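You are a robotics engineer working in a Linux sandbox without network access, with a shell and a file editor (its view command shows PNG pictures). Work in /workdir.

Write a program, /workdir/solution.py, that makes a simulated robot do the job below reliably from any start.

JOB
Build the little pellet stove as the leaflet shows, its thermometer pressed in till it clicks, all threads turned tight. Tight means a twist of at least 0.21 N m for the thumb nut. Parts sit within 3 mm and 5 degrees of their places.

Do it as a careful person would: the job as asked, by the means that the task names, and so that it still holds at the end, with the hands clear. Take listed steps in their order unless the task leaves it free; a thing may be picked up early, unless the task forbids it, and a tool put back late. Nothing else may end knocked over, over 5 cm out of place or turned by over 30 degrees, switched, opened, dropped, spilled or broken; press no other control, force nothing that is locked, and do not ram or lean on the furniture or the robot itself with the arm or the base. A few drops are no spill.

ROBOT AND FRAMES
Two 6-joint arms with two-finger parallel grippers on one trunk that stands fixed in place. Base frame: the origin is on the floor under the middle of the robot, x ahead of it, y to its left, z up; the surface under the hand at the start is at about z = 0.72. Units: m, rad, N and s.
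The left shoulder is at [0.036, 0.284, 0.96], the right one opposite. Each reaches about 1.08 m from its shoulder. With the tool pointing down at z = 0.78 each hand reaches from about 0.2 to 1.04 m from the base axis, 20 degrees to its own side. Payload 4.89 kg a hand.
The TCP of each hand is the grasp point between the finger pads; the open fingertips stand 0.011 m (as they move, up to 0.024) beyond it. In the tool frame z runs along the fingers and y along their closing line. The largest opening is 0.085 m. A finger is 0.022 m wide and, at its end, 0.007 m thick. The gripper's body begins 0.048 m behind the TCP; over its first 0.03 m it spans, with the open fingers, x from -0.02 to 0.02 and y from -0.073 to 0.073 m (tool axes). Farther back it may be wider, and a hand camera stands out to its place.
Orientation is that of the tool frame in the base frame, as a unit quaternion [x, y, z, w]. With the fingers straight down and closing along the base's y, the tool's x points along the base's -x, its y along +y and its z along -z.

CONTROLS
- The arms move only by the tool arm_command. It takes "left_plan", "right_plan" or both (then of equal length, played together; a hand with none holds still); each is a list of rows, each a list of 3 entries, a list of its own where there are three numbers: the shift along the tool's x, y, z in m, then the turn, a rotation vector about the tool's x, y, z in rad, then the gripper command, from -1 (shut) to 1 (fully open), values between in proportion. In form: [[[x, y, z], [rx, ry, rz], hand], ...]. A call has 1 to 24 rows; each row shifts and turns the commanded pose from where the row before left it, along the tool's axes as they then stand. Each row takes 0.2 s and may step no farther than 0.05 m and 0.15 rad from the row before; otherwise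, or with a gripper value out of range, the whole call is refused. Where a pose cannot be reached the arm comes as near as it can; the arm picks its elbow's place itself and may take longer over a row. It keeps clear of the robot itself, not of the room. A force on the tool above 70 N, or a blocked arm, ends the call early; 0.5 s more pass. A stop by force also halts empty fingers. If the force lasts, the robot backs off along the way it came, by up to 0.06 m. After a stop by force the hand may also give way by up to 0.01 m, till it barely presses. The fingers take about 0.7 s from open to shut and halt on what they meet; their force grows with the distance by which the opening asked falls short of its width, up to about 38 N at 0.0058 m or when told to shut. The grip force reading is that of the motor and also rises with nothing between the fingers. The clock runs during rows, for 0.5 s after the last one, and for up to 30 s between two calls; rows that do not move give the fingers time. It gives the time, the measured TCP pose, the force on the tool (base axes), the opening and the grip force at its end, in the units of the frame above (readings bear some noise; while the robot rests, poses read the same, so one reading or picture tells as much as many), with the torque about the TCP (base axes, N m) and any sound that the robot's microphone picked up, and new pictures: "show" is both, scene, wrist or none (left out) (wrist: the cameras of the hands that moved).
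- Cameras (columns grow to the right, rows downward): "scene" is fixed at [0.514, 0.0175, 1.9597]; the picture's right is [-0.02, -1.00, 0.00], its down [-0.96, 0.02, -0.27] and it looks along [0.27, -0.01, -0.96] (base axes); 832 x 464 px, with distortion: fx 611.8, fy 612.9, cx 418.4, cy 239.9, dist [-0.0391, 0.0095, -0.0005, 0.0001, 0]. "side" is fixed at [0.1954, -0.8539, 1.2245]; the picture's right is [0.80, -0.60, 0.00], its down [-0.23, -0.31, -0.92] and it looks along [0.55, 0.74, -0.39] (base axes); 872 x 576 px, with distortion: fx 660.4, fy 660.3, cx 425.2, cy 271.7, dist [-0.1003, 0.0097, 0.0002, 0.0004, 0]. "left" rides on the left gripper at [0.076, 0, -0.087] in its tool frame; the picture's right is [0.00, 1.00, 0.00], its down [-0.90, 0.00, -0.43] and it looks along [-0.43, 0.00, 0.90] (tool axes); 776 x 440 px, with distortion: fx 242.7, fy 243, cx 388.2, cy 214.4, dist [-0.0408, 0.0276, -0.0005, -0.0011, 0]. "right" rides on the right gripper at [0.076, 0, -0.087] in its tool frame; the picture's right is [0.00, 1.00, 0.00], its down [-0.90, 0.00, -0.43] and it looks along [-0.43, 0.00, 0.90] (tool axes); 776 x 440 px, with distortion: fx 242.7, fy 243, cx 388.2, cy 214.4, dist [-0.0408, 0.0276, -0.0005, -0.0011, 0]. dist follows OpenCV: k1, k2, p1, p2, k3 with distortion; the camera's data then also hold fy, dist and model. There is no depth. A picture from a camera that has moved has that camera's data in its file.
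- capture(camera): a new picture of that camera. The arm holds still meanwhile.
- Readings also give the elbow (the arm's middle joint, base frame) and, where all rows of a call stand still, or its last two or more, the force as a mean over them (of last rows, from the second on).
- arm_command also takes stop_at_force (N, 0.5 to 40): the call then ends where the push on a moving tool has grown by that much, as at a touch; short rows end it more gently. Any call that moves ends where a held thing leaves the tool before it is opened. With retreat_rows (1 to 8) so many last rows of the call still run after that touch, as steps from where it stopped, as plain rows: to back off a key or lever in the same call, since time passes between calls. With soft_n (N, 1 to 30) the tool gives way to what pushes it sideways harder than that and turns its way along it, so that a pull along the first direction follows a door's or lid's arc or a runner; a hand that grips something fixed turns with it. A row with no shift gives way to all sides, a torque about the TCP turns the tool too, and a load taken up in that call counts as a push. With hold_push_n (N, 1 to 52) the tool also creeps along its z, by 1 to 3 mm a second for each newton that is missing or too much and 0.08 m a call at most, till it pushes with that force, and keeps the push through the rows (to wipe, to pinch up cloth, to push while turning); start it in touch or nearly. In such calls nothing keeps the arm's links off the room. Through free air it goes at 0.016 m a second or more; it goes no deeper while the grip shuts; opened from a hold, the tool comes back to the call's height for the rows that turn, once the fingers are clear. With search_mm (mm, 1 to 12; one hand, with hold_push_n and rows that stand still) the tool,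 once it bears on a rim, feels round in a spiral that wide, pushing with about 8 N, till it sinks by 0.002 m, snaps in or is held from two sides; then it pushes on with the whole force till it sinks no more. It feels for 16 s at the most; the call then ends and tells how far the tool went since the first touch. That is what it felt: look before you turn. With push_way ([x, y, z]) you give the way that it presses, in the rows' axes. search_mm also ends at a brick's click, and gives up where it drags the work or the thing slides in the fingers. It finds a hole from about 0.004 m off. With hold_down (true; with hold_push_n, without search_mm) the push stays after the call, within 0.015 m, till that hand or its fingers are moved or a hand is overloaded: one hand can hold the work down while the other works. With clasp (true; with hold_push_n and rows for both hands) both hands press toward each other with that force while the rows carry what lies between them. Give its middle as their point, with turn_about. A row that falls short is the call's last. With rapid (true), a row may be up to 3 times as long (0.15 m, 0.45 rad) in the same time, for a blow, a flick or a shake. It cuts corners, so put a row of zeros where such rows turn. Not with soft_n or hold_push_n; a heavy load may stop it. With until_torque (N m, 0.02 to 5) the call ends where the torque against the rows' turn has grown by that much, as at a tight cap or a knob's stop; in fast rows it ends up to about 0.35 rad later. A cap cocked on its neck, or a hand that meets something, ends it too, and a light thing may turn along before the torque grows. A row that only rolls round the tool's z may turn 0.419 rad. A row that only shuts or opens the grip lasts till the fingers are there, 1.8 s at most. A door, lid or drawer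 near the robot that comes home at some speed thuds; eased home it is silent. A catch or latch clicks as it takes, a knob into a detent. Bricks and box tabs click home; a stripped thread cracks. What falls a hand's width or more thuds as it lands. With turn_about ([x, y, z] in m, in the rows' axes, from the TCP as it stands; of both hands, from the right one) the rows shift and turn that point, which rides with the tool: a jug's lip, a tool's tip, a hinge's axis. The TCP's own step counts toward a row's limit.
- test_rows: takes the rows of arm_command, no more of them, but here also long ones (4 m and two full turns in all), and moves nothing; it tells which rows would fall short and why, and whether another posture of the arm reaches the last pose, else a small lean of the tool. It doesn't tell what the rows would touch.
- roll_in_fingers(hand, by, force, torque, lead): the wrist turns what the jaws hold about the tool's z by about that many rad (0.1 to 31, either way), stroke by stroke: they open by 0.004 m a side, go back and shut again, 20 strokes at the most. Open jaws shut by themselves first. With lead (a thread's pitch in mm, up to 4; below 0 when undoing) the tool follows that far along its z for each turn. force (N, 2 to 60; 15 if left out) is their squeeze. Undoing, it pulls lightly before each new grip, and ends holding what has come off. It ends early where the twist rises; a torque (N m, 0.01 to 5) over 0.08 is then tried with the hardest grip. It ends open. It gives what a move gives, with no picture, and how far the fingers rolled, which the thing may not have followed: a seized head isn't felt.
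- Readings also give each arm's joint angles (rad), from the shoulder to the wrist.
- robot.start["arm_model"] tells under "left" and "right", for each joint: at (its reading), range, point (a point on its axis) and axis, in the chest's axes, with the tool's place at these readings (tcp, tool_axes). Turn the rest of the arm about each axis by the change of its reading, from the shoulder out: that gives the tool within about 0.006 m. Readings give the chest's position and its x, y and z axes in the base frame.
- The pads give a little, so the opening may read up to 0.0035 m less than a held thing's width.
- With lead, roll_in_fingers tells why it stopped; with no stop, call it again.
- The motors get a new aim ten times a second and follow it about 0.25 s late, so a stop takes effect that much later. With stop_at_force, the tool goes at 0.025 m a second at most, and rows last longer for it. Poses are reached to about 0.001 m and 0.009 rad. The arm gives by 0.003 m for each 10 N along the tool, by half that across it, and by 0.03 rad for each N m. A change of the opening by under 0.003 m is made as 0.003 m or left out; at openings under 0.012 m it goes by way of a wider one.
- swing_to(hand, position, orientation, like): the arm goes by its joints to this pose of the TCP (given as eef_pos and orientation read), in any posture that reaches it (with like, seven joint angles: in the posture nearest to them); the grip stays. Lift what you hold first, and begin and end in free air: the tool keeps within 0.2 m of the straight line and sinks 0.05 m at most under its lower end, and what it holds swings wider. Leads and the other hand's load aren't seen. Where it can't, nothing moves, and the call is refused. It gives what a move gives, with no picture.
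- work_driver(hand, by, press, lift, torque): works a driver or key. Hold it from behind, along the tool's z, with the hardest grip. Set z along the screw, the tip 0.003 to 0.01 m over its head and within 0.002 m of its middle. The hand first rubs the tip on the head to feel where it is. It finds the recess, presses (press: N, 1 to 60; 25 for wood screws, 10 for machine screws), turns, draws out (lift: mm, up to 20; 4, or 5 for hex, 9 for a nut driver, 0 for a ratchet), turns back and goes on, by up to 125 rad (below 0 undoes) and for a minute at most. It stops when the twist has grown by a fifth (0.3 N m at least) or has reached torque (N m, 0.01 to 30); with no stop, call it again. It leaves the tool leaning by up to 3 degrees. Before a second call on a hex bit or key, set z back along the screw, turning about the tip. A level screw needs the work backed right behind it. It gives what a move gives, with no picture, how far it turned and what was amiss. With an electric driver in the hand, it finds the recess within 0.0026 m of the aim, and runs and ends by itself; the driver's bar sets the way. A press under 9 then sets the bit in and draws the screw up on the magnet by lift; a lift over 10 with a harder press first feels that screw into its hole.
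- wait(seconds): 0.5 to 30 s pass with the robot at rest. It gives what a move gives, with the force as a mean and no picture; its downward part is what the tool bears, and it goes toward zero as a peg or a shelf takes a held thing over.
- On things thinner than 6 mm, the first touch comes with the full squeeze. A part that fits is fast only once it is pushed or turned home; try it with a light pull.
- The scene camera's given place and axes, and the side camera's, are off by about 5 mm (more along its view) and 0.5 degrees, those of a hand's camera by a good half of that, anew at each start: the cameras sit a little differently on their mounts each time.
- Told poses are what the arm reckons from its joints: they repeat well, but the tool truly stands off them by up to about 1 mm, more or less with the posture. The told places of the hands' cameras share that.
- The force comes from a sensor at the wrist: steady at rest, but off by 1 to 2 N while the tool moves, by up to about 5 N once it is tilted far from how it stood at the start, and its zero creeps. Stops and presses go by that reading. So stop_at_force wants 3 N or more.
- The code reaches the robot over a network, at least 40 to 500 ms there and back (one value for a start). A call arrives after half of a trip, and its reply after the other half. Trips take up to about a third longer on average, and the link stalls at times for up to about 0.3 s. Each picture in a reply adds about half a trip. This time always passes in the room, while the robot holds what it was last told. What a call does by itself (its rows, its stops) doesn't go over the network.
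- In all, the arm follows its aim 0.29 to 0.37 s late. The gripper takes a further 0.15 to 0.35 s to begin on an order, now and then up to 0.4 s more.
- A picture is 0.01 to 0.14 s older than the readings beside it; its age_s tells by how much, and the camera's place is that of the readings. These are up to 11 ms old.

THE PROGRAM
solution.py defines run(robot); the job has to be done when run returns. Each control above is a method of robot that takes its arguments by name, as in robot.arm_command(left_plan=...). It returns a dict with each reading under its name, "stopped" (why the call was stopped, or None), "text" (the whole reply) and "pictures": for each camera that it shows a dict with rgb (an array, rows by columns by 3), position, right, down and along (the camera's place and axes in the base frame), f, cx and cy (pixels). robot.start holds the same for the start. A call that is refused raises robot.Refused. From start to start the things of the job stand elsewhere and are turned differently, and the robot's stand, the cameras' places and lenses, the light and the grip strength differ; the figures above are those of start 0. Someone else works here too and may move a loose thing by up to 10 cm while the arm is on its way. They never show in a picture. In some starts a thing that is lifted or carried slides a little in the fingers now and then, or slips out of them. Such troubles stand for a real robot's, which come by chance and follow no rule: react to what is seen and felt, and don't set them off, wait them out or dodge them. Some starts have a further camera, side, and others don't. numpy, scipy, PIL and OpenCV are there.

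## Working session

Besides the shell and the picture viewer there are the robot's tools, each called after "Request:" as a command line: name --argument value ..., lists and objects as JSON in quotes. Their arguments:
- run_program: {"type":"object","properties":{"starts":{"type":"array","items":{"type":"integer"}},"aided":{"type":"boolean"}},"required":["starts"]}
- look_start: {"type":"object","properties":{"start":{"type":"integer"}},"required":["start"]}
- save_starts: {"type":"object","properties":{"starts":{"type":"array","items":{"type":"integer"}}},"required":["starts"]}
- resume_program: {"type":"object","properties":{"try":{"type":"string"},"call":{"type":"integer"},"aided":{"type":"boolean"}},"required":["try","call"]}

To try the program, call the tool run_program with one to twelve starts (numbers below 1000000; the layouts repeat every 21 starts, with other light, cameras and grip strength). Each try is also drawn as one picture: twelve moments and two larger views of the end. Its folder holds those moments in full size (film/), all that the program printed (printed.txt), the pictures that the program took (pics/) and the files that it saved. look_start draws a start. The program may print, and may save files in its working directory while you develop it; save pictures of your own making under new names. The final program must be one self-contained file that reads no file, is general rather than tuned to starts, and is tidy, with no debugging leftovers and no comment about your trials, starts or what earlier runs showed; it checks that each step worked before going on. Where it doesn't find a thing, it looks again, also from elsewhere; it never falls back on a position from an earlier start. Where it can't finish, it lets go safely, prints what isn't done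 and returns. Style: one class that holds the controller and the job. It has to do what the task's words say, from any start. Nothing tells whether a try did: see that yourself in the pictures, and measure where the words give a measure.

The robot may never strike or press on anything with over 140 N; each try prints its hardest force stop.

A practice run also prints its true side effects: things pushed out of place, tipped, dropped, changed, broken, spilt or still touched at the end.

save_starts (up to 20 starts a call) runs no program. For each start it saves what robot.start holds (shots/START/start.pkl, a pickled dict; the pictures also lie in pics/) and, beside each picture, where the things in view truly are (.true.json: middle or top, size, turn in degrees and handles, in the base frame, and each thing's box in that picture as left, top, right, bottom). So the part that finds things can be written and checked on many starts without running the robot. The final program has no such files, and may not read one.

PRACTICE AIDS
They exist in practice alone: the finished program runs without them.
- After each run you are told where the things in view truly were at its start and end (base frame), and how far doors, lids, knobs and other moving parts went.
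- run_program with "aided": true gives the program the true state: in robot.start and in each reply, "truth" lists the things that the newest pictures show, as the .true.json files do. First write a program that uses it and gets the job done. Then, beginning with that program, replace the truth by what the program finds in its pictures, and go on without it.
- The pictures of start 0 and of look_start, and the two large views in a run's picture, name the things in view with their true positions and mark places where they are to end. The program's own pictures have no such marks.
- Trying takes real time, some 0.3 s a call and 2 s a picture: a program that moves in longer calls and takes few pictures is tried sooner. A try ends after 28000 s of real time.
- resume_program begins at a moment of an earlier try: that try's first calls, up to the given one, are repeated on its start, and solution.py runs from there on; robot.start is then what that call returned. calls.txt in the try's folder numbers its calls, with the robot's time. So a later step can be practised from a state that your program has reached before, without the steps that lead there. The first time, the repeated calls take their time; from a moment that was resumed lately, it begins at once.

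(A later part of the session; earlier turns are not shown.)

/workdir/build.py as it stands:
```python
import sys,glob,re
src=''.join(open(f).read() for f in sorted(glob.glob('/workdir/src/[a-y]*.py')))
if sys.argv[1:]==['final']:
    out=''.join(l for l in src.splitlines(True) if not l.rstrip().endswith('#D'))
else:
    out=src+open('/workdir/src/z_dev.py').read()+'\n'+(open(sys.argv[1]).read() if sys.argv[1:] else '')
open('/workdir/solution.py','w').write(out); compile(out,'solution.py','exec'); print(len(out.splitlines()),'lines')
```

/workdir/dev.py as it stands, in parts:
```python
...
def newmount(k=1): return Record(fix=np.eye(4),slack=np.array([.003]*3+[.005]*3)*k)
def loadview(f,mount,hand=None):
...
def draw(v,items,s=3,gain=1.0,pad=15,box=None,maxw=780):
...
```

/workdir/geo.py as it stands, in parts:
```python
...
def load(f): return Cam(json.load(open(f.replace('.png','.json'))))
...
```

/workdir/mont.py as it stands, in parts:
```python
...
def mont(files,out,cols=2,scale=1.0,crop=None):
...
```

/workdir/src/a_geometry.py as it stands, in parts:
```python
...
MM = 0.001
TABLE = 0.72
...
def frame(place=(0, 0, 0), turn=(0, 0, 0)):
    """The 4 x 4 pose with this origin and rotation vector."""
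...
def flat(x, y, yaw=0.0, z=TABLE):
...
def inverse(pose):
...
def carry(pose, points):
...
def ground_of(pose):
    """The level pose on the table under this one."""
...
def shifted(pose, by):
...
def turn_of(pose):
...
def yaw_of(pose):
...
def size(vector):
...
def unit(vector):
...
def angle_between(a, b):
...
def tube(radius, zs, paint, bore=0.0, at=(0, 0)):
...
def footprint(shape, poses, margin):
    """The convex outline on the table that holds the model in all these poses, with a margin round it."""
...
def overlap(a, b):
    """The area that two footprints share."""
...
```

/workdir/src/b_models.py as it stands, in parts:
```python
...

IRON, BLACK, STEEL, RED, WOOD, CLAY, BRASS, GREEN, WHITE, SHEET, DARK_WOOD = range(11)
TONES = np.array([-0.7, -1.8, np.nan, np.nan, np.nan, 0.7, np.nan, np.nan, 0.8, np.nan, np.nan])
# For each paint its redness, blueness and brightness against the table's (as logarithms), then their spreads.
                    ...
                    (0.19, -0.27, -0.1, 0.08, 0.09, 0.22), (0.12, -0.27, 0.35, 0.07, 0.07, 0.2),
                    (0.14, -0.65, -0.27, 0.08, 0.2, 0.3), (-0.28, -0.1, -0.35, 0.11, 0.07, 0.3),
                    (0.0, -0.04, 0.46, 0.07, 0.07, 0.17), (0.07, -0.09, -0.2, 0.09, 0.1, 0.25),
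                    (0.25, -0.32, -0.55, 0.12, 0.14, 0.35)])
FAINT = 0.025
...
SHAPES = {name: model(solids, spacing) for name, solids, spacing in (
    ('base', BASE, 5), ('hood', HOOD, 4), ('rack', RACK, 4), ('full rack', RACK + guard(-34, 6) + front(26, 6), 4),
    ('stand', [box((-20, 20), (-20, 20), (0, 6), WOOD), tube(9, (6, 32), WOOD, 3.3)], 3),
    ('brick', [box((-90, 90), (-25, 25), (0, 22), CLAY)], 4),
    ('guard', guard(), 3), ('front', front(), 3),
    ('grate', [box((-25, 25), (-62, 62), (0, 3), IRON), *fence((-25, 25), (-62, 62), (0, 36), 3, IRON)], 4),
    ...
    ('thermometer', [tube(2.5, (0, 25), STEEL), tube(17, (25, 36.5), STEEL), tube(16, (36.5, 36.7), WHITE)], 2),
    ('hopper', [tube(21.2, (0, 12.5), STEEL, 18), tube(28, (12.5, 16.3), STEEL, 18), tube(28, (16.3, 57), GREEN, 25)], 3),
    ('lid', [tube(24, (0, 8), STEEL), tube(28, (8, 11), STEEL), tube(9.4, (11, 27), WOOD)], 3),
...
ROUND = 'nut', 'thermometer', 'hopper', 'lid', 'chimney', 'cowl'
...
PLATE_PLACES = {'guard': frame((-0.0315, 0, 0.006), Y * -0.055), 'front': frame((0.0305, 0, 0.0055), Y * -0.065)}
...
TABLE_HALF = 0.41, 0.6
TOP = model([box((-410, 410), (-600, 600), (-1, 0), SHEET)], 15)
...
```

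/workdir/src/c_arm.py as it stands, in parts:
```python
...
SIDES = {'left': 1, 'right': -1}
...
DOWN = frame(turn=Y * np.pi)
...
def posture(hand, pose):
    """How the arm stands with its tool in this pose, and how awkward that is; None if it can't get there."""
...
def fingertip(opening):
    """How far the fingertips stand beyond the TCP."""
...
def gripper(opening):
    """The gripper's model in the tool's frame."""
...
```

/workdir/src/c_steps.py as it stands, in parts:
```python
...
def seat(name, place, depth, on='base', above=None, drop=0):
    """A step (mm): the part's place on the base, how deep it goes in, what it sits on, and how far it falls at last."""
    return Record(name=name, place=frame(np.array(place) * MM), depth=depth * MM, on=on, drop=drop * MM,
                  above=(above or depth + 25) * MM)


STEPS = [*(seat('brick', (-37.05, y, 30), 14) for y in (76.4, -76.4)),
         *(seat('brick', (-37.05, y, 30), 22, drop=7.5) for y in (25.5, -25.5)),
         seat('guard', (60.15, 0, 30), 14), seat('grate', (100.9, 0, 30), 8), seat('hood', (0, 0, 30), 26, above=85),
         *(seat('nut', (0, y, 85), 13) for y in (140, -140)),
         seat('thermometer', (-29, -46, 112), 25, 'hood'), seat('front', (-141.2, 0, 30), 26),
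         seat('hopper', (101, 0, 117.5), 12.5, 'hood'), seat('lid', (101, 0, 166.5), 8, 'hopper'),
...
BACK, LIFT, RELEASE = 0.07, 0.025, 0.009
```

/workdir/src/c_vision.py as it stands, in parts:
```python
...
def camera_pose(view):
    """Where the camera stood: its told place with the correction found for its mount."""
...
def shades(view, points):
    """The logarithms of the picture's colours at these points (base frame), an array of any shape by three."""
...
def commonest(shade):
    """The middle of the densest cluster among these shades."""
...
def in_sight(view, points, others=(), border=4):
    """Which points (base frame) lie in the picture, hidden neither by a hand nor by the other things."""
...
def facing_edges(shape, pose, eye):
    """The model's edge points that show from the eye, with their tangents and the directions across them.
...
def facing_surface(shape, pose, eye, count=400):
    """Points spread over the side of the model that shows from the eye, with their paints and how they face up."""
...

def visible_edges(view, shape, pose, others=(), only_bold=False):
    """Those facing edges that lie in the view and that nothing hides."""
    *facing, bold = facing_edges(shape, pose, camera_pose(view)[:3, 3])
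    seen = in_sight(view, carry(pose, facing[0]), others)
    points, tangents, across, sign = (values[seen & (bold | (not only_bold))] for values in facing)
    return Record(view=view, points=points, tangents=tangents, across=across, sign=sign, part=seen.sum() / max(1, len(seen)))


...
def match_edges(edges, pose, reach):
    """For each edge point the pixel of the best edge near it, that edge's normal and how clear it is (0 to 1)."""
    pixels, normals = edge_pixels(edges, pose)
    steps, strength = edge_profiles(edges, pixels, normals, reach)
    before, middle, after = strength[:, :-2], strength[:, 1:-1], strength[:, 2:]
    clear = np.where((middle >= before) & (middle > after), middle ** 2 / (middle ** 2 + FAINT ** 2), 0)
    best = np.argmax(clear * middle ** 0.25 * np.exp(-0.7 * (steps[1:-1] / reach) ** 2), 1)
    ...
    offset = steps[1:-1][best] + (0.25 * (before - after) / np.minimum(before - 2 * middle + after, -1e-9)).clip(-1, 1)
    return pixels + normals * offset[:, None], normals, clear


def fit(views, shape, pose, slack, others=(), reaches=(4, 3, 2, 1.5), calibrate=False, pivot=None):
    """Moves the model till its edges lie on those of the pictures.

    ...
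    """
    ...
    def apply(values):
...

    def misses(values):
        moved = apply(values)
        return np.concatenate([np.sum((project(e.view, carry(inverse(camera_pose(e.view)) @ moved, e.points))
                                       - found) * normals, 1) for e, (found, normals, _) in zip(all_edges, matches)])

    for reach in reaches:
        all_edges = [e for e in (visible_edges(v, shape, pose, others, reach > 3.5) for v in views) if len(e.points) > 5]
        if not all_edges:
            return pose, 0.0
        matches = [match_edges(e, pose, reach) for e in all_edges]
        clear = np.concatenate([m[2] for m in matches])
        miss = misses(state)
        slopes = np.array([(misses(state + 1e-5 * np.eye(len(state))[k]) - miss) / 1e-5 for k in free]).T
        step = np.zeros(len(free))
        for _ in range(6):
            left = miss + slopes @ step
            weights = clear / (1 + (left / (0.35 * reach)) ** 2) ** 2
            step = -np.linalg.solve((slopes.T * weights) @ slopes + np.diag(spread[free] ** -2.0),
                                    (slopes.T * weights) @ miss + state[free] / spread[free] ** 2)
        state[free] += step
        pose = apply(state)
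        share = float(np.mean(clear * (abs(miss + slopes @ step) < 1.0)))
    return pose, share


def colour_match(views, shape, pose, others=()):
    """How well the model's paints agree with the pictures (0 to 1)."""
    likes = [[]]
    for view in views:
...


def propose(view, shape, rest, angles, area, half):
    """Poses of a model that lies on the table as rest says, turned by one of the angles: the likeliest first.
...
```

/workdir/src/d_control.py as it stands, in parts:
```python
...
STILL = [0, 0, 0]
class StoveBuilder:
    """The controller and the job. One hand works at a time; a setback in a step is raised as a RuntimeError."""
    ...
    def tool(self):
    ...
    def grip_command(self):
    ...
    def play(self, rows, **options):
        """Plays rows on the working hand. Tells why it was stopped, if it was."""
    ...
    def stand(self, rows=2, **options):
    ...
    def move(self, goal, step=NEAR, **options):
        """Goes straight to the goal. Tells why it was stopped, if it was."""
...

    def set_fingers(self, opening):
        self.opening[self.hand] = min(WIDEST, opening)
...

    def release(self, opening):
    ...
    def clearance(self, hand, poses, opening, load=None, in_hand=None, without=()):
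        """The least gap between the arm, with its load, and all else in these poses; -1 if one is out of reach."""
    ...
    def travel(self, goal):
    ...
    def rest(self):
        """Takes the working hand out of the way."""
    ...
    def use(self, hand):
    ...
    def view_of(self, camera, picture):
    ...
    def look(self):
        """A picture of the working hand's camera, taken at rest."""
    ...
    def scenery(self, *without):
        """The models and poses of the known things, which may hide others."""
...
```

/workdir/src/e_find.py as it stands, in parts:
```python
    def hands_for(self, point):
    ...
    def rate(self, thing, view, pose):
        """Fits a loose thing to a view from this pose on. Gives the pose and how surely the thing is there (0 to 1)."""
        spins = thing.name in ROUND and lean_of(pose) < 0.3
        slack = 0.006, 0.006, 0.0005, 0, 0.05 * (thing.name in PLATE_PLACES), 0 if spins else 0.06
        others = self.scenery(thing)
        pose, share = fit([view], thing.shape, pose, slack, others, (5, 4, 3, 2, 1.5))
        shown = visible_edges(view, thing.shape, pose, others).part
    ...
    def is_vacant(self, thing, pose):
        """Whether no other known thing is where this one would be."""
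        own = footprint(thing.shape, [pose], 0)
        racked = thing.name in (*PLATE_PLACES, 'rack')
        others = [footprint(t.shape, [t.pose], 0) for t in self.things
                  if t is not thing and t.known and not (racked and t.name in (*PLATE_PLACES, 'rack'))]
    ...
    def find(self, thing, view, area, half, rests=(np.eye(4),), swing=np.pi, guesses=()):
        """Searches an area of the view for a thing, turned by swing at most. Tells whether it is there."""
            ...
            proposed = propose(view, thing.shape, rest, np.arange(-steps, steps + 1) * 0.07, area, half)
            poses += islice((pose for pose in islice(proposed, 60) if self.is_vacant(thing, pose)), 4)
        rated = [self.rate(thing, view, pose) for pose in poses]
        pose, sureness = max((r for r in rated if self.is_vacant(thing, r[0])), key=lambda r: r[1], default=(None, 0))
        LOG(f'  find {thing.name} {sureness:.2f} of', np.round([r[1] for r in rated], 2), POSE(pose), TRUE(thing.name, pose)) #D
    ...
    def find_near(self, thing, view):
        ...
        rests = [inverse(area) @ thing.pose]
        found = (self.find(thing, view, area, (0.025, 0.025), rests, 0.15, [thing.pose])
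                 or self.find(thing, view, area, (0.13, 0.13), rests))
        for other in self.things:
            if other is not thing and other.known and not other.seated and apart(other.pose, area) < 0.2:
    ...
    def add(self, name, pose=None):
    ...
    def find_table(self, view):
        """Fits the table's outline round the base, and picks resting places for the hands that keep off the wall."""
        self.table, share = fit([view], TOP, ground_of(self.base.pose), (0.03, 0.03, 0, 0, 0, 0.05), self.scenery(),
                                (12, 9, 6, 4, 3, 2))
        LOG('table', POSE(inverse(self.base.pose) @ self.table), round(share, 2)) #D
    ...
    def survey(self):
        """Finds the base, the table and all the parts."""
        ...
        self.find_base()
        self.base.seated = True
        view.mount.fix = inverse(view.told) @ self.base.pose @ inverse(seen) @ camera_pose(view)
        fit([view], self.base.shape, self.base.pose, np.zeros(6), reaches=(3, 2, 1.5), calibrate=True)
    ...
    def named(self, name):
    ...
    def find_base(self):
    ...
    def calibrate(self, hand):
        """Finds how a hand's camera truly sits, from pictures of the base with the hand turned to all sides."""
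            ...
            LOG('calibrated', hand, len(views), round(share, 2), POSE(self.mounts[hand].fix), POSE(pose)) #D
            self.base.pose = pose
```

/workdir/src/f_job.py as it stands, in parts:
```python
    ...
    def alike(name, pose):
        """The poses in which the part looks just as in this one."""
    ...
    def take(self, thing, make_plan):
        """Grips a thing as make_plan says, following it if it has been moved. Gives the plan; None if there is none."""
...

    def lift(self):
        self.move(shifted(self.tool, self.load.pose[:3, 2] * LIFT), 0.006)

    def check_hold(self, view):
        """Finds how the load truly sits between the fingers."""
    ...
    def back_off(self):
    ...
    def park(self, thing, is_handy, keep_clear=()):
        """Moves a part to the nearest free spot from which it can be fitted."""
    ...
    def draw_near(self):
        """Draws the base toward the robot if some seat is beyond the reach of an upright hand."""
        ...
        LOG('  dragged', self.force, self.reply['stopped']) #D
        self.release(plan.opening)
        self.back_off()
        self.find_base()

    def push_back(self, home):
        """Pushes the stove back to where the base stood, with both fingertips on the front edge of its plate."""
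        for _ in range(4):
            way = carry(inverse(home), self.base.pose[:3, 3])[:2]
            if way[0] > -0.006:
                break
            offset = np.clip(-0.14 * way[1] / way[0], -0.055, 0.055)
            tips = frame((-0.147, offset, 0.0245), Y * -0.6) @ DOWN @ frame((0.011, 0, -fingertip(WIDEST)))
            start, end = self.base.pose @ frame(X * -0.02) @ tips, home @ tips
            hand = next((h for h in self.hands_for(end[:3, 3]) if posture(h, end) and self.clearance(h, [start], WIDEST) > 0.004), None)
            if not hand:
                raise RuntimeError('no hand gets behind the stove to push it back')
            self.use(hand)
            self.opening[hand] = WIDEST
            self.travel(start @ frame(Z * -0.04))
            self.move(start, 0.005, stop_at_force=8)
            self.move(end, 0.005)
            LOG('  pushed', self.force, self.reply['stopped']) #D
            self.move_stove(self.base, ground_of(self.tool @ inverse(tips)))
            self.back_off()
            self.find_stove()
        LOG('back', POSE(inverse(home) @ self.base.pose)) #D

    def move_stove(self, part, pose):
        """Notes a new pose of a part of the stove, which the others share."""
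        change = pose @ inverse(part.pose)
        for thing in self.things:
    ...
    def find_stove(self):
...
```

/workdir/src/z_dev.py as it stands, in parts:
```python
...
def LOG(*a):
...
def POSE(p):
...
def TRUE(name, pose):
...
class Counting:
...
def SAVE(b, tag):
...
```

View /workdir/tmp/a.png

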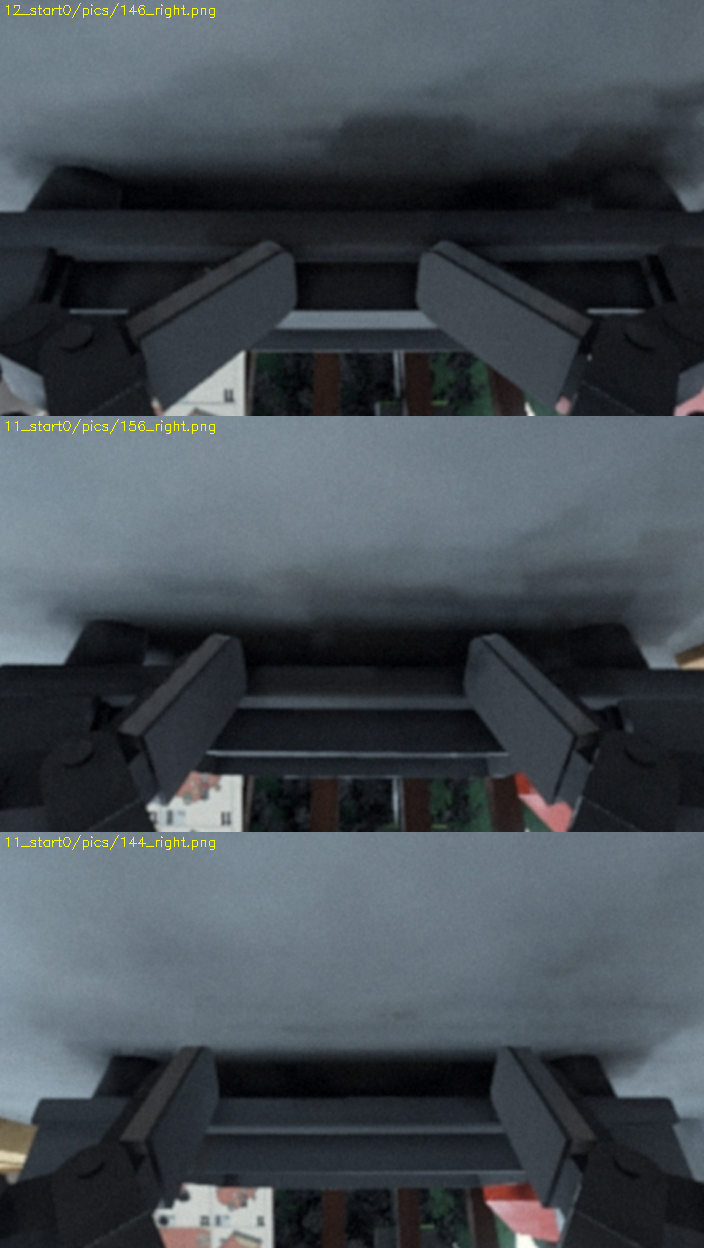

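```bash
cd /workdir && cat > tmp/t3.py <<'E'
exec(open('/workdir/tmp/off.py').read())
from dev import draw,loadview,newmount
from mont import mont
def pic(f):
    d=json.load(open(f[:-4]+'.json')); d['rgb']=cv2.imread(f)[...,::-1]; return d
ims=[]
for i in [0,1,2,3,4,5,6,7,8,9,10,12]:
    b=StoveBuilder(Record(start=pickle.load(open(f'/workdir/shots/{i}/start.pkl','rb'))))
    v=b.view_of('scene',pic(f'runs/008_start{i}/pics/004_scene.png')); v.hands=[]
    base=b.add('base'); out=[]
    for p in islice(propose(v,base.shape,np.eye(4),np.arange(-44,45)*.07,flat(*b.middle[:2]),(.6,.6)),4):
        q,s=b.rate(base,v,p); t,ts=fit([v],TOP,ground_of(q),(0.03,0.03,0,0,0,0.05),[(base.shape,q)],(12,9,6,4,3,2))
        out.append(f'{(p[:2,3]*1e3).round()}->{(q[:2,3]*1e3).round()} {s:.2f} tab{((inverse(q)@t)[:2,3]*1e3).round()}')
        if i==0: ims.append(draw(v,[(base.shape,q)],2.2))
    print(i,*out,sep=' | ',flush=True)
mont(ims[:2],'tmp/a.png',2)
E
python3 tmp/t3.py
```

```text
0 | [885.  33.]->[890.  29.] 0.43 tab[12.  2.] | [904.  14.]->[901.  16.] 0.45 tab[ 0. 14.] | [904.  51.]->[901.  53.] 0.33 tab[  0. -22.] | [885.   1.]->[883.   4.] 0.18 tab[12. 22.]
1 | [930. 125.]->[930. 118.] 0.57 tab[-2.  2.] | [930.  93.]->[930. 105.] 0.45 tab[-2. 15.] | [955. 118.]->[943. 119.] 0.37 tab[-15.   2.] | [892.  62.]->[896.  65.] 0.19 tab[-15.  29.]
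2 | [819.  76.]->[819.  84.] 0.29 tab[19.  3.] | [819. 101.]->[822.  99.] 0.25 tab[ 1. -5.] | [838.  89.]->[837.  84.] 0.51 tab[1. 3.] | [732. 107.]->[732. 107.] 0.16 tab[14. 10.]
3 | [884.  25.]->[881.  25.] 0.66 tab[-2.  4.] | [909.  19.]->[896.  25.] 0.38 tab[-17.  -3.] | [878.  50.]->[878.  51.] 0.17 tab[-1. 12.] | [884.   1.]->[881.   2.] 0.41 tab[-2.  9.]
4 | [875.  27.]->[881.  30.] 0.34 tab[11.  1.] | [862. -10.]->[858. -16.] 0.24 tab[9. 1.] | [900.  27.]->[890.  31.] 0.27 tab[-2. -0.] | [887.   8.]->[887.  14.] 0.20 tab[-5. -7.]Traceback (most recent call last):
  File "/workdir/tmp/t3.py", line 9, in <module>
    v=b.view_of('scene',pic(f'runs/008_start{i}/pics/004_scene.png')); v.hands=[]
                        ~~~^^^^^^^^^^^^^^^^^^^^^^^^^^^^^^^^^^^^^^^^^
  File "/workdir/tmp/t3.py", line 5, in pic
    d=json.load(open(f[:-4]+'.json')); d['rgb']=cv2.imread(f)[...,::-1]; return d
                ~~~~^^^^^^^^^^^^^^^^
FileNotFoundError: [Errno 2] No such file or directory: 'runs/008_start5/pics/004_scene.json'
```

```bash
cd /workdir && cat > tmp/t4.py <<'E'
exec(open('dev.py').read())
import glob
ims=[]
P=flat(.639,.254)
for f in sorted(glob.glob('runs/010_start0/pics/*.png'))[4:40]:
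    v=loadview(f,newmount(),None if 'scene' in f else gripper(.085))
    e=visible_edges(v,SHAPES['hopper'],P)
    if e.part<.6: continue
    eye = camera_pose(v)
    rays = np.c_[np.random.default_rng(0).uniform(-1, 1, (1200, 2)) * v.centre / v.focal, np.ones(1200)] @ eye[:3, :3].T
    ground = eye[:3, 3] + rays * (TABLE - eye[2, 3]) / rays[:, 2:]
    ground = ground[in_sight(v, ground)]; bare = np.all(abs(ground[:, :2]-(.884,.03)) < TABLE_HALF, 1)
    v.grey=commonest(shades(v,ground[bare]))
    p,share=fit([v],SHAPES['hopper'],P,(.006,.006,.0005,0,0,0),(),(7,5,4,3,2,1.5))
    pts,pa,up=facing_surface(SHAPES['hopper'],p,eye[:3,3]); s=shades(v,carry(p,pts))-v.grey
    c=np.c_[s[:,0]-s[:,1],s[:,2]-s[:,1],s.mean(1)]; inner=size(pts[:,:2])<.0255
    print(f[-14:],round(share,2),round(colour_match([v],SHAPES['hopper'],p),2),[(int(q),int(k),int(((pa==q)&(inner==k)).sum()),np.median(c[(pa==q)&(inner==k)],0).round(2).tolist()) for q in set(pa) for k in (0,1) if ((pa==q)&(inner==k)).sum()>5])
    ims.append(draw(v,[(SHAPES['hopper'],p)],3,1.5,maxw=260))
mont(ims[:8],'tmp/b.png',4)
E
python3 tmp/t4.py
```

```text
/004_scene.png 0.52 0.38 [(2, 1, 122, [-0.05999999865889549, 0.0, -1.0199999809265137]), (7, 0, 83, [-0.10999999940395355, -0.03999999910593033, -0.41999998688697815]), (7, 1, 56, [-0.10000000149011612, -0.019999999552965164, -0.7099999785423279])]
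/013_scene.png 0.49 0.35 [(2, 1, 122, [-0.05999999865889549, 0.009999999776482582, -1.0199999809265137]), (7, 0, 82, [-0.07999999821186066, -0.029999999329447746, -0.4399999976158142]), (7, 1, 57, [-0.10000000149011612, -0.019999999552965164, -0.7099999785423279])]
/016_right.png 0.56 0.61 [(2, 0, 8, [-0.14000000059604645, -0.05000000074505806, -0.5799999833106995]), (7, 0, 244, [-0.4399999976158142, -0.20000000298023224, -0.6600000262260437]), (7, 1, 115, [-0.28999999165534973, -0.10999999940395355, -1.1100000143051147])]
/018_right.png 0.68 0.56 [(2, 0, 7, [-0.10000000149011612, -0.019999999552965164, -0.46000000834465027]), (2, 1, 8, [-0.03999999910593033, 0.03999999910593033, -0.7200000286102295]), (7, 0, 244, [-0.44999998807907104, -0.20000000298023224, -0.5600000023841858]), (7, 1, 113, [-0.25, -0.07999999821186066, -1.0499999523162842])]
s/023_left.png 0.55 0.52 [(2, 1, 124, [-0.1599999964237213, -0.05000000074505806, -0.9399999976158142]), (7, 0, 86, [-0.20999999344348907, -0.10999999940395355, -0.41999998688697815]), (7, 1, 78, [-0.11999999731779099, -0.03999999910593033, -0.699999988079071])]
s/042_left.png 0.43 0.57 [(2, 0, 8, [-0.019999999552965164, 0.009999999776482582, -0.8500000238418579]), (2, 1, 89, [-0.09000000357627869, -0.009999999776482582, -0.6100000143051147]), (7, 0, 141, [-0.18000000715255737, -0.09000000357627869, -0.800000011920929]), (7, 1, 101, [-0.10999999940395355, -0.03999999910593033, -1.059999942779541])]
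/068_right.png 0.67 0.54 [(2, 0, 10, [-0.07999999821186066, -0.019999999552965164, -0.38999998569488525]), (2, 1, 9, [-0.019999999552965164, 0.019999999552965164, -0.6700000166893005]), (7, 0, 301, [-0.4300000071525574, -0.20000000298023224, -0.6200000047683716]), (7, 1, 63, [-0.41999998688697815, -0.18000000715255737, -1.0399999618530273])]
/085_right.png 0.65 0.66 [(2, 0, 7, [-0.07999999821186066, -0.019999999552965164, -0.5899999737739563]), (7, 0, 245, [-0.33000001311302185, -0.15000000596046448, -0.8100000023841858]), (7, 1, 108, [-0.23999999463558197, -0.09000000357627869, -1.2200000286102295])]
s/089_left.png 0.64 0.66 [(2, 0, 7, [-0.03999999910593033, 0.0, -0.5400000214576721]), (7, 0, 234, [-0.3400000035762787, -0.17000000178813934, -0.7200000286102295]), (7, 1, 115, [-0.1899999976158142, -0.07000000029802322, -1.1799999475479126])]
s/091_left.png 0.6 0.65 [(2, 0, 8, [-0.05000000074505806, -0.009999999776482582, -0.46000000834465027]), (7, 0, 242, [-0.3700000047683716, -0.18000000715255737, -0.7200000286102295]), (7, 1, 109, [-0.20000000298023224, -0.07000000029802322, -1.190000057220459])]
s/099_left.png 0.48 0.26 [(2, 0, 10, [0.05000000074505806, 0.0, -0.9300000071525574]), (7, 0, 257, [0.029999999329447746, -0.009999999776482582, -0.9200000166893005]), (7, 1, 102, [0.05000000074505806, -0.009999999776482582, -0.8799999952316284])]
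s/105_left.png 0.39 0.38 [(2, 0, 11, [0.019999999552965164, -0.009999999776482582, -0.6000000238418579]), (2, 1, 19, [0.019999999552965164, 0.0, -1.149999976158142]), (7, 0, 210, [-0.029999999329447746, -0.05000000074505806, -0.8999999761581421]), (7, 1, 133, [0.029999999329447746, -0.0, -0.949999988079071])]
s/124_left.png 0.59 0.63 [(2, 0, 7, [-0.12999999523162842, -0.03999999910593033, -0.5099999904632568]), (2, 1, 46, [-0.09000000357627869, -0.009999999776482582, -0.5400000214576721]), (7, 0, 192, [-0.3799999952316284, -0.18000000715255737, -0.5600000023841858]), (7, 1, 126, [-0.25, -0.09000000357627869, -1.1299999952316284])]
s/129_left.png 0.42 0.52 [(2, 0, 6, [-0.029999999329447746, 0.03999999910593033, -0.8799999952316284]), (2, 1, 46, [-0.23000000417232513, -0.05000000074505806, -0.6299999952316284]), (7, 0, 187, [-0.4399999976158142, -0.18000000715255737, -0.699999988079071]), (7, 1, 122, [-0.30000001192092896, -0.09000000357627869, -1.2999999523162842])]
/132_right.png 0.73 0.3 [(2, 0, 11, [-0.10000000149011612, -0.05999999865889549, 0.07999999821186066]), (2, 1, 8, [-0.03999999910593033, -0.0, -0.2199999988079071]), (7, 0, 253, [-0.4300000071525574, -0.2199999988079071, -0.03999999910593033]), (7, 1, 96, [-0.3499999940395355, -0.17000000178813934, -0.6100000143051147])]
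/135_right.png 0.52 0.59 [(2, 1, 30, [-0.27000001072883606, -0.03999999910593033, -1.1799999475479126]), (7, 0, 220, [-0.4099999964237213, -0.17000000178813934, -0.5899999737739563]), (7, 1, 116, [-0.28999999165534973, -0.09000000357627869, -1.2100000381469727])]
```

```bash
cd /workdir && python3 - <<'E'
p='src/b_models.py'; s=open(p).read()
s=s.replace("SHEET, DARK_WOOD = range(11)","SHEET, DARK_WOOD, SHADOW = range(12)")
s=s.replace("0.8, np.nan, np.nan])","0.8, np.nan, np.nan, np.nan])")
s=s.replace("(-0.28, -0.1, -0.35, 0.11, 0.07, 0.3)","(-0.28, -0.12, -0.3, 0.16, 0.08, 0.3)")
s=s.replace("(0.25, -0.32, -0.55, 0.12, 0.14, 0.35)])","(0.25, -0.32, -0.55, 0.12, 0.14, 0.35), (-0.16, -0.05, -0.75, 0.13, 0.07, 0.35)])")
s=s.replace("""    ('hopper', [tube(21.2, (0, 12.5), STEEL, 18), tube(28, (12.5, 16.3), STEEL, 18), tube(28, (16.3, 57), GREEN, 25)], 3),""",
"""    ('hopper', [tube(21.2, (0, 12.5), STEEL), tube(28, (12.5, 16.3), STEEL), tube(28, (16.3, 57), GREEN, 25),
                tube(25, (16.3, 16.4), SHADOW), tube(25, (16.4, 56.9), SHADOW, 24.95)], 3),""")
open(p,'w').write(s)
p='src/c_vision.py'; s=open(p).read()
s=s.replace('''def fit(views, shape, pose, slack''','''def best_jump(strength, slopes, spread, reach):
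    """Among many trial steps the one that brings most edge points onto edges."""
    widths = np.linalg.cholesky(np.linalg.inv(slopes.T @ slopes / len(slopes) * (3 / reach) ** 2 + np.diag(spread ** -2.0)))
    random = np.random.default_rng(0)
    trials = random.normal(size=(2500, len(spread))) * random.uniform(0, 1.5, (2500, 1)) @ widths.T
    places = np.rint(2 * (trials @ slopes.T + reach)).astype(int).clip(0, strength.shape[1] - 1)
    return trials[(strength / (strength + 4 * FAINT))[np.arange(len(slopes)), places].sum(1).argmax()]


def fit(views, shape, pose, slack''')
old=s[s.index("    for reach in reaches:\n        all_edges"):s.index("def colour_match")]
new='''    for reach in reaches:
        all_edges = [e for e in (visible_edges(v, shape, pose, others) for v in views) if len(e.points) > 5]
        if not all_edges:
            return pose, 0.0
        matches = [match_edges(e, pose, reach) for e in all_edges]
        clear = np.concatenate([m[2] for m in matches])
        miss = misses(state)
        slopes = np.array([(misses(state + 1e-5 * np.eye(len(state))[k]) - miss) / 1e-5 for k in free]).T
        step = np.zeros(len(free))
        if reach > 3.5 and not calibrate:
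            step = best_jump(np.vstack([m[3] for m in matches]), slopes, spread[free], reach)
        else:
            for _ in range(6):
                weights = clear / (1 + ((miss + slopes @ step) / (0.35 * reach)) ** 2) ** 2
                step = -np.linalg.solve((slopes.T * weights) @ slopes + np.diag(spread[free] ** -2.0),
                                        (slopes.T * weights) @ miss + state[free] / spread[free] ** 2)
        state[free] += step
        pose = apply(state)
        share = float(np.mean(clear * (abs(miss + slopes @ step) < 1.0)))
    return pose, share


'''
s=s.replace(old,new)
s=s.replace("for e, (found, normals, _) in zip(all_edges, matches)])","for e, (found, normals, *_) in zip(all_edges, matches)])")
s=s.replace("return pixels + normals * offset[:, None], normals, clear","return pixels + normals * offset[:, None], normals, clear, strength")
s=s.replace('''"""For each edge point the pixel of the best edge near it, that edge's normal and how clear it is (0 to 1)."""''','''"""For each edge point the pixel of the best edge near it, its normal, how clear it is (0 to 1) and the profile."""''')
s=s.replace("def visible_edges(view, shape, pose, others=(), only_bold=False):","def visible_edges(view, shape, pose, others=()):")
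s=s.replace("*facing, bold = facing_edges(shape, pose, camera_pose(view)[:3, 3])","*facing, _ = facing_edges(shape, pose, camera_pose(view)[:3, 3])")
s=s.replace("values[seen & (bold | (not only_bold))]","values[seen]")
s=s.replace("reaches=(4, 3, 2, 1.5), calibrate","reaches=(5, 2.5, 1.5), calibrate")
open(p,'w').write(s)
p='src/e_find.py'; s=open(p).read()
s=s.replace("slack = 0.006, 0.006, 0.0005, 0, 0.05 * (thing.name in PLATE_PLACES), 0 if spins else 0.06","slack = 0.01, 0.01, 0.0003, 0, 0.05 * (thing.name in PLATE_PLACES), 0 if spins else 0.06")
s=s.replace("others, (5, 4, 3, 2, 1.5))","others, (10, 5, 2.5, 1.5))")
open(p,'w').write(s)
E
sed -i "s#pic(f'runs/008_start{i}/pics/004_scene.png')#pic(sorted(glob.glob(f'runs/008_start{i}/pics/*_scene.png'))[-1])#" tmp/t3.py; time python3 tmp/t3.py
```

```text
0 | [885.  33.]->[901.  29.] 0.63 tab[0. 8.] | [904.  14.]->[901.  29.] 0.63 tab[0. 8.] | [904.  51.]->[901.  29.] 0.63 tab[0. 8.] | [885.   1.]->[901.  24.] 0.45 tab[ 0. 14.]
1 | [930. 125.]->[930. 118.] 0.57 tab[-2.  2.] | [930.  93.]->[930. 118.] 0.57 tab[-2.  2.] | [955. 118.]->[930. 118.] 0.57 tab[-2.  2.] | [892.  62.]->[888.  84.] 0.32 tab[-19.  38.]
2 | [819.  76.]->[837.  83.] 0.52 tab[1. 3.] | [819. 101.]->[837.  83.] 0.51 tab[1. 8.] | [838.  89.]->[837.  84.] 0.52 tab[1. 8.] | [732. 107.]->[746.  78.] 0.20 tab[-12.  -8.]
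3 | [884.  25.]->[881.  25.] 0.66 tab[-2. -3.] | [909.  19.]->[882.  25.] 0.66 tab[-2. -3.] | [878.  50.]->[880.  25.] 0.29 tab[ 1. -4.] | [884.   1.]->[882.  26.] 0.66 tab[-2.  3.]
4 | [875.  27.]->[890.  31.] 0.49 tab[2. 0.] | [862. -10.]->[842. -17.] 0.27 tab[19. 18.] | [900.  27.]->[890.  31.] 0.27 tab[-2. -0.] | [887.   8.]->[890.  31.] 0.27 tab[-2. -0.]
5 | [830. 121.]->[845. 127.] 0.48 tab[-4. -6.] | [849. 146.]->[845. 127.] 0.49 tab[-4. -6.] | [824. 146.]->[845. 128.] 0.49 tab[-4. -6.] | [849. 108.]->[845. 127.] 0.48 tab[-4. -6.]
6 | [878.  28.]->[895.  44.] 0.52 tab[ -2. -12.] | [884.  53.]->[896.  44.] 0.52 tab[ -2. -12.] | [909.  47.]->[895.  44.] 0.52 tab[ -2. -12.] | [909.  22.]->[895.  44.] 0.52 tab[ -2. -12.]
7 | [834. -25.]->[835. -28.] 0.27 tab[-5. -1.] | [834.   0.]->[835. -27.] 0.28 tab[-5. -1.] | [834. -50.]->[835. -28.] 0.28 tab[-5. -1.] | [865. -37.]->[839. -27.] 0.52 tab[1. 1.]
8 | [402. 173.]->[433. 177.] 0.13 tab[ -8. -11.] | [421. 447.]->[432. 449.] 0.15 tab[-21.   6.] | [421.  74.]->[430.  80.] 0.13 tab[-25.  -7.] | [421. 273.]->[431. 278.] 0.11 tab[-46.  -8.]
9 | [853.  11.]->[849.  14.] 0.57 tab[ 6. -7.] | [840.  -8.]->[845.  14.] 0.29 tab[-10.   7.] | [840.  30.]->[845.  14.] 0.30 tab[-10.   7.] | [871.  23.]->[849.  14.] 0.57 tab[ 6. -7.]
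10 | [885.  45.]->[883.  42.] 0.62 tab[1. 5.] | [841. 101.]->[844.  76.] 0.27 tab[  6. -12.] | [879.  20.]->[884.  41.] 0.31 tab[ 0. -5.] | [885.  70.]->[883.  42.] 0.62 tab[1. 5.]
12 | [ 565. -595.]->[ 578. -604.] 0.56 tab[ 0. -0.] | [ 583. -613.]->[ 578. -604.] 0.56 tab[ 0. -0.] | [ 577. -576.]->[ 578. -603.] 0.55 tab[ 0. -0.] | [ 552. -613.]->[ 578. -604.] 0.56 tab[ 0. -0.]
real	1m17.094s
user	1m17.894s
sys	0m1.594s
```

```bash
cd /workdir && python3 - <<'E'
p='src/e_find.py'; s=open(p).read()
s=s.replace("""        rated = [self.rate(thing, view, pose) for pose in poses]
""","""        if swing == np.pi and thing.name in ('base', 'hood', 'full rack'):
            poses += [pose @ frame(turn=Z * np.pi) for pose in poses[:2]]
        rated = [self.rate(thing, view, pose) for pose in poses]
""")
s=s.replace("if self.is_vacant(thing, pose)), 4)","if self.is_vacant(thing, pose)), 3)")
s=s.replace("""(0.03, 0.03, 0, 0, 0, 0.05), self.scenery(),
                                (12, 9, 6, 4, 3, 2))""","""(0.01, 0.01, 0, 0, 0, 0.01), self.scenery())""")
s=s.replace("""        found = (self.find(thing, view, area, (0.025, 0.025), rests, 0.15, [thing.pose])
                 or self.find(thing, view, area, (0.13, 0.13), rests))
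""","""        found = (self.find(thing, view, area, (0, 0), (), guesses=[thing.pose])
                 or self.find(thing, view, area, (0.025, 0.025), rests, 0.15)
                 or self.find(thing, view, area, (0.13, 0.13), rests))
""")
s=s.replace("        if swing == np.pi and thing.name","        if rests and swing == np.pi and thing.name")
s=s.replace("""        racked = thing.name in (*PLATE_PLACES, 'rack')
""","""        if pose[2, 3] > TABLE + 0.02:
            return True
        racked = thing.name in (*PLATE_PLACES, 'rack')
""")
s=s.replace("""            self.base.pose = pose
""","""            self.base.pose = pose

""")
s=s.replace("""        self.base.seated = True
""","""        self.base.seated, self.base.place = True, np.eye(4)
""")
open(p,'w').write(s)

p='src/f_job.py'; s=open(p).read()
s=s.replace("""        self.release(plan.opening)
        self.back_off()
        self.find_base()
""","""        self.release(plan.opening)
        self.base.pose = ground_of(self.base.pose)
        self.back_off()
        self.find_base()
""")
s=s.replace("""    def lift(self):
        self.move(shifted(self.tool, self.load.pose[:3, 2] * LIFT), 0.006)
""","""    def lift(self, height=LIFT):
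        self.move(shifted(self.tool, unit(self.load.pose[:3, 2] * (self.load.name in PLATE_PLACES) + 0.01 * Z) * height), 0.006)
""")
old=s[s.index("    def push_back"):s.index("    def move_stove")]
new='''    def push_back(self, home):
        """Pushes the stove back to where the base stood, with the shut fingers on the front edge of its plate."""
        for _ in range(6):
            way = carry(inverse(self.base.pose), home[:3, 3])[:2]
            if way[0] < 0.012:
                break
            offset = np.clip(-0.14 * way[1] / way[0], -0.03, 0.03)
            tips = frame((-0.147, offset, 0.0235), Y * -0.6) @ DOWN @ frame((0.011, 0, -fingertip(0.0)))
            stop = self.base.pose @ frame((*way * min(1, 0.09 / way[0]), 0))
            start, end = self.base.pose @ frame(X * -0.015) @ tips, stop @ frame(X * 0.006) @ tips
            hands = [h for h in self.hands_for(end[:3, 3]) if posture(h, end) and self.clearance(h, [start], 0.0) > 0.004]
            if not hands:
                raise RuntimeError('no hand gets behind the stove to push it back')
            self.use(hands[0])
            self.set_fingers(0.0)
            self.travel(start @ frame(Z * -0.04))
            self.move(start, 0.005, stop_at_force=8)
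            self.move(end, 0.005)
            LOG('  pushed', self.force, self.reply['stopped'], POSE(inverse(end) @ self.tool)) #D
            self.move_stove(self.base, ground_of(self.tool @ inverse(tips)))
            self.move(shifted(self.tool, -0.02 * self.base.pose[:3, 0]), 0.005)
            self.back_off()
            self.find_stove()
        LOG('back', POSE(inverse(home) @ self.base.pose)) #D

'''
s=s.replace(old,new)
s=s.rstrip('\n')+'\n\n'
open(p,'w').write(s)

p='src/d_control.py'; s=open(p).read()
s=s.replace('''    def set_fingers(self, opening):''','''    def settle(self, goal):
        """Goes straight to the goal, and makes up for what the arm falls short of it."""
        if self.move(goal, 0.005, stop_at_force=6):
            return
        for _ in range(3):
            miss = inverse(self.tool) @ goal
            LOG('    miss', POSE(miss)) #D
            if size(miss[:3, 3]) < 0.0003 and size(turn_of(miss)) < 0.002:
                return
            self.play([[miss[:3, 3].tolist(), turn_of(miss).tolist(), self.grip_command()], [STILL, STILL, self.grip_command()]])

    def set_fingers(self, opening):''')
open(p,'w').write(s)
E
cat > src/g_seat.py <<'E'
    # ------------------------------------------------------------ the steps

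    def parent_of(self, step):
        return self.named(step.on)[0]

    def seat_of(self, step):
        """The pose that a step's part is to have, going by what it sits on."""
        parent = self.parent_of(step)
        return parent.pose @ inverse(parent.place) @ step.place

    def misfit(self, step, pose):
        """How far a pose is from the step's seat: the shift and the angle."""
        seat = self.seat_of(step)
        angle = (np.arccos(min(1.0, pose[:3, 2] @ seat[:3, 2])) if step.name in ROUND
                 else min(angle_between(pose, each) for each in self.alike(step.name, seat)))
        return carry(inverse(seat), pose[:3, 3]), angle

    def fetch(self, step):
        """Takes a part for the step, by way of a handier spot if need be. Gives its turn on the seat."""
        def make_plan(thing):
            goals = self.alike(step.name, shifted(self.seat_of(step), Z * step.drop))
            return self.plan(thing, goals, most_lean=step.most_lean, above=step.above)

        def effort(thing):
            plan = thing.known and make_plan(thing)
            return plan.grasp.cost - plan.opening - 9 * overlap(*(footprint(t.shape, [t.pose], 0) for t in (thing, self.base))) if plan else 9

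        loose = [thing for thing in self.named(step.name) if not thing.seated]
        thing = min(loose, key=effort) if len(loose) > 1 else loose[0]
        plan = self.take(thing, partial(make_plan, thing))
        if not plan:
            self.park(thing, lambda pose: self.plan(thing, self.alike(step.name, shifted(self.seat_of(step), Z * step.drop)), pose, 0.0, step.above))
            plan = self.take(thing, partial(make_plan, thing))
        if not plan:
            raise RuntimeError(f'the {step.name} can not be brought to its place')
        self.lift(LIFT if thing.pose[2, 3] < TABLE + 0.02 else step.above)
        return frame(turn=Z * yaw_of(inverse(self.seat_of(step)) @ plan.goal))

    def check_parent(self, step, view):
        """Brings the pose of what the step's part sits on up to date, if enough of it shows."""
        parent = self.parent_of(step)
        others = self.scenery(parent)
        if visible_edges(view, parent.shape, parent.pose, others).part > 0.1:
            slack = 0.001, 0.001, 0.0003, 0, 0, 0.005 * (parent.name not in ROUND)
            pose, share = fit([view], parent.shape, parent.pose, slack, others)
            LOG('  parent', parent.name, round(share, 2), POSE(inverse(parent.pose) @ pose)) #D
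            if share > 0.3:
                self.move_stove(parent, pose)

    def sight(self, step):
        view = self.look()
        self.check_hold(view)
        self.check_parent(step, view)

    def height_over(self, step):
        return self.misfit(step, self.load.pose)[0][2] - step.drop

    def lower(self, step):
        """Lowers the load till it touches, and tells whether it has reached its seat."""
        down = -self.seat_of(step)[:3, 2]
        self.move(shifted(self.tool, down * (self.height_over(step) + 0.004 * (not step.drop))), 0.0015, stop_at_force=4)
        LOG('  lowered', round(self.height_over(step) * 1e3, 1), 'F', self.force, 'M', self.reply[f'{self.hand}_moment'], self.misfit(step, self.load.pose)[0] * 1e3) #D
        return self.height_over(step) < 0.002

    def feel_for_seat(self, step):
        """Feels round for the opening with the load on its rim."""
        way = -self.seat_of(step)[:3, 2] @ self.tool[:3, :3]
        self.stand(hold_push_n=8, search_mm=3, push_way=way.tolist())
        LOG('  searched', round(self.height_over(step) * 1e3, 1), 'F', self.force, self.misfit(step, self.load.pose)[0] * 1e3, self.reply['text'].splitlines()[-1]) #D

    def insert(self, step, turn):
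        """Brings the load over its seat by sight and into it by feel."""
        def over(height):
            return self.seat_of(step) @ frame(Z * height) @ turn @ inverse(self.in_hand)

        self.travel(over(step.above))
        self.sight(step)
        for _ in range(3):
            self.settle(over(step.depth + 0.008))
            self.sight(step)
            self.settle(over(step.depth + 0.004))
            if not self.lower(step) and step.name not in ('nut', 'thermometer'):
                self.feel_for_seat(step)
                if self.height_over(step) > 0.002:
                    self.lower(step)
            self.check_hold(self.look())
            shift, angle = self.misfit(step, self.load.pose)
            LOG('  before release', shift * 1e3, round(np.degrees(angle), 1)) #D
            if step.name in ('nut', 'thermometer') or (shift[2] - step.drop < 0.003 and angle < 0.05):
                return
            self.move(shifted(self.tool, Z * (step.depth + 0.008 - self.height_over(step))), 0.003)
        raise RuntimeError(f'the {step.name} does not go into its place')

    def check_seat(self, thing, step):
        """Looks whether the part sits where it should."""
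        view = self.look()
        self.check_parent(step, view)
        others = self.scenery(thing)
        slack = 0.002, 0.002, 0.003, 0.04, 0.04, 0.02 * (step.name not in ROUND)
        pose, share = fit([view], thing.shape, thing.pose, slack, others, (8, 4, 2.5, 1.5))
        shift, angle = self.misfit(step, pose)
        LOG('  seat', step.name, round(share, 2), round(colour_match([view], thing.shape, pose, others), 2), shift * 1e3, round(np.degrees(angle), 1), TRUE(step.name, pose)) #D
        thing.seated, thing.place = True, step.place
        thing.pose = self.seat_of(step) @ frame(shift)

    def install(self, step):
        turn = self.fetch(step)
        thing = self.load
        self.insert(step, turn)
        self.release(self.held_width + RELEASE)
        thing.pose = shifted(thing.pose, Z * -step.drop)
        self.back_off()
        self.check_seat(thing, step)

E
python3 - <<'E'
p='/workdir/src/c_steps.py'; s=open(p).read()
s=s.replace("above=(above or depth + 25) * MM)","above=(above or depth + 25) * MM, most_lean=0.0 if name == 'nut' else 9.0)")
open(p,'w').write(s)
E
cat > tmp/z1.py <<'E'
def run(robot):
    b = StoveBuilder(Counting(robot))
    b.survey(); SAVE(b, 'survey'); home = b.home = b.base.pose
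    b.draw_near(); SAVE(b, 'near')
    for h in SIDES: b.calibrate(h)
    SAVE(b, 'calibrated')
    for k, st in enumerate(STEPS[:7]):
        b.install(st); SAVE(b, f'step {k} {st.name}')
    b.rest()
E
python3 build.py tmp/z1.py
```

```text
1414 lines
```

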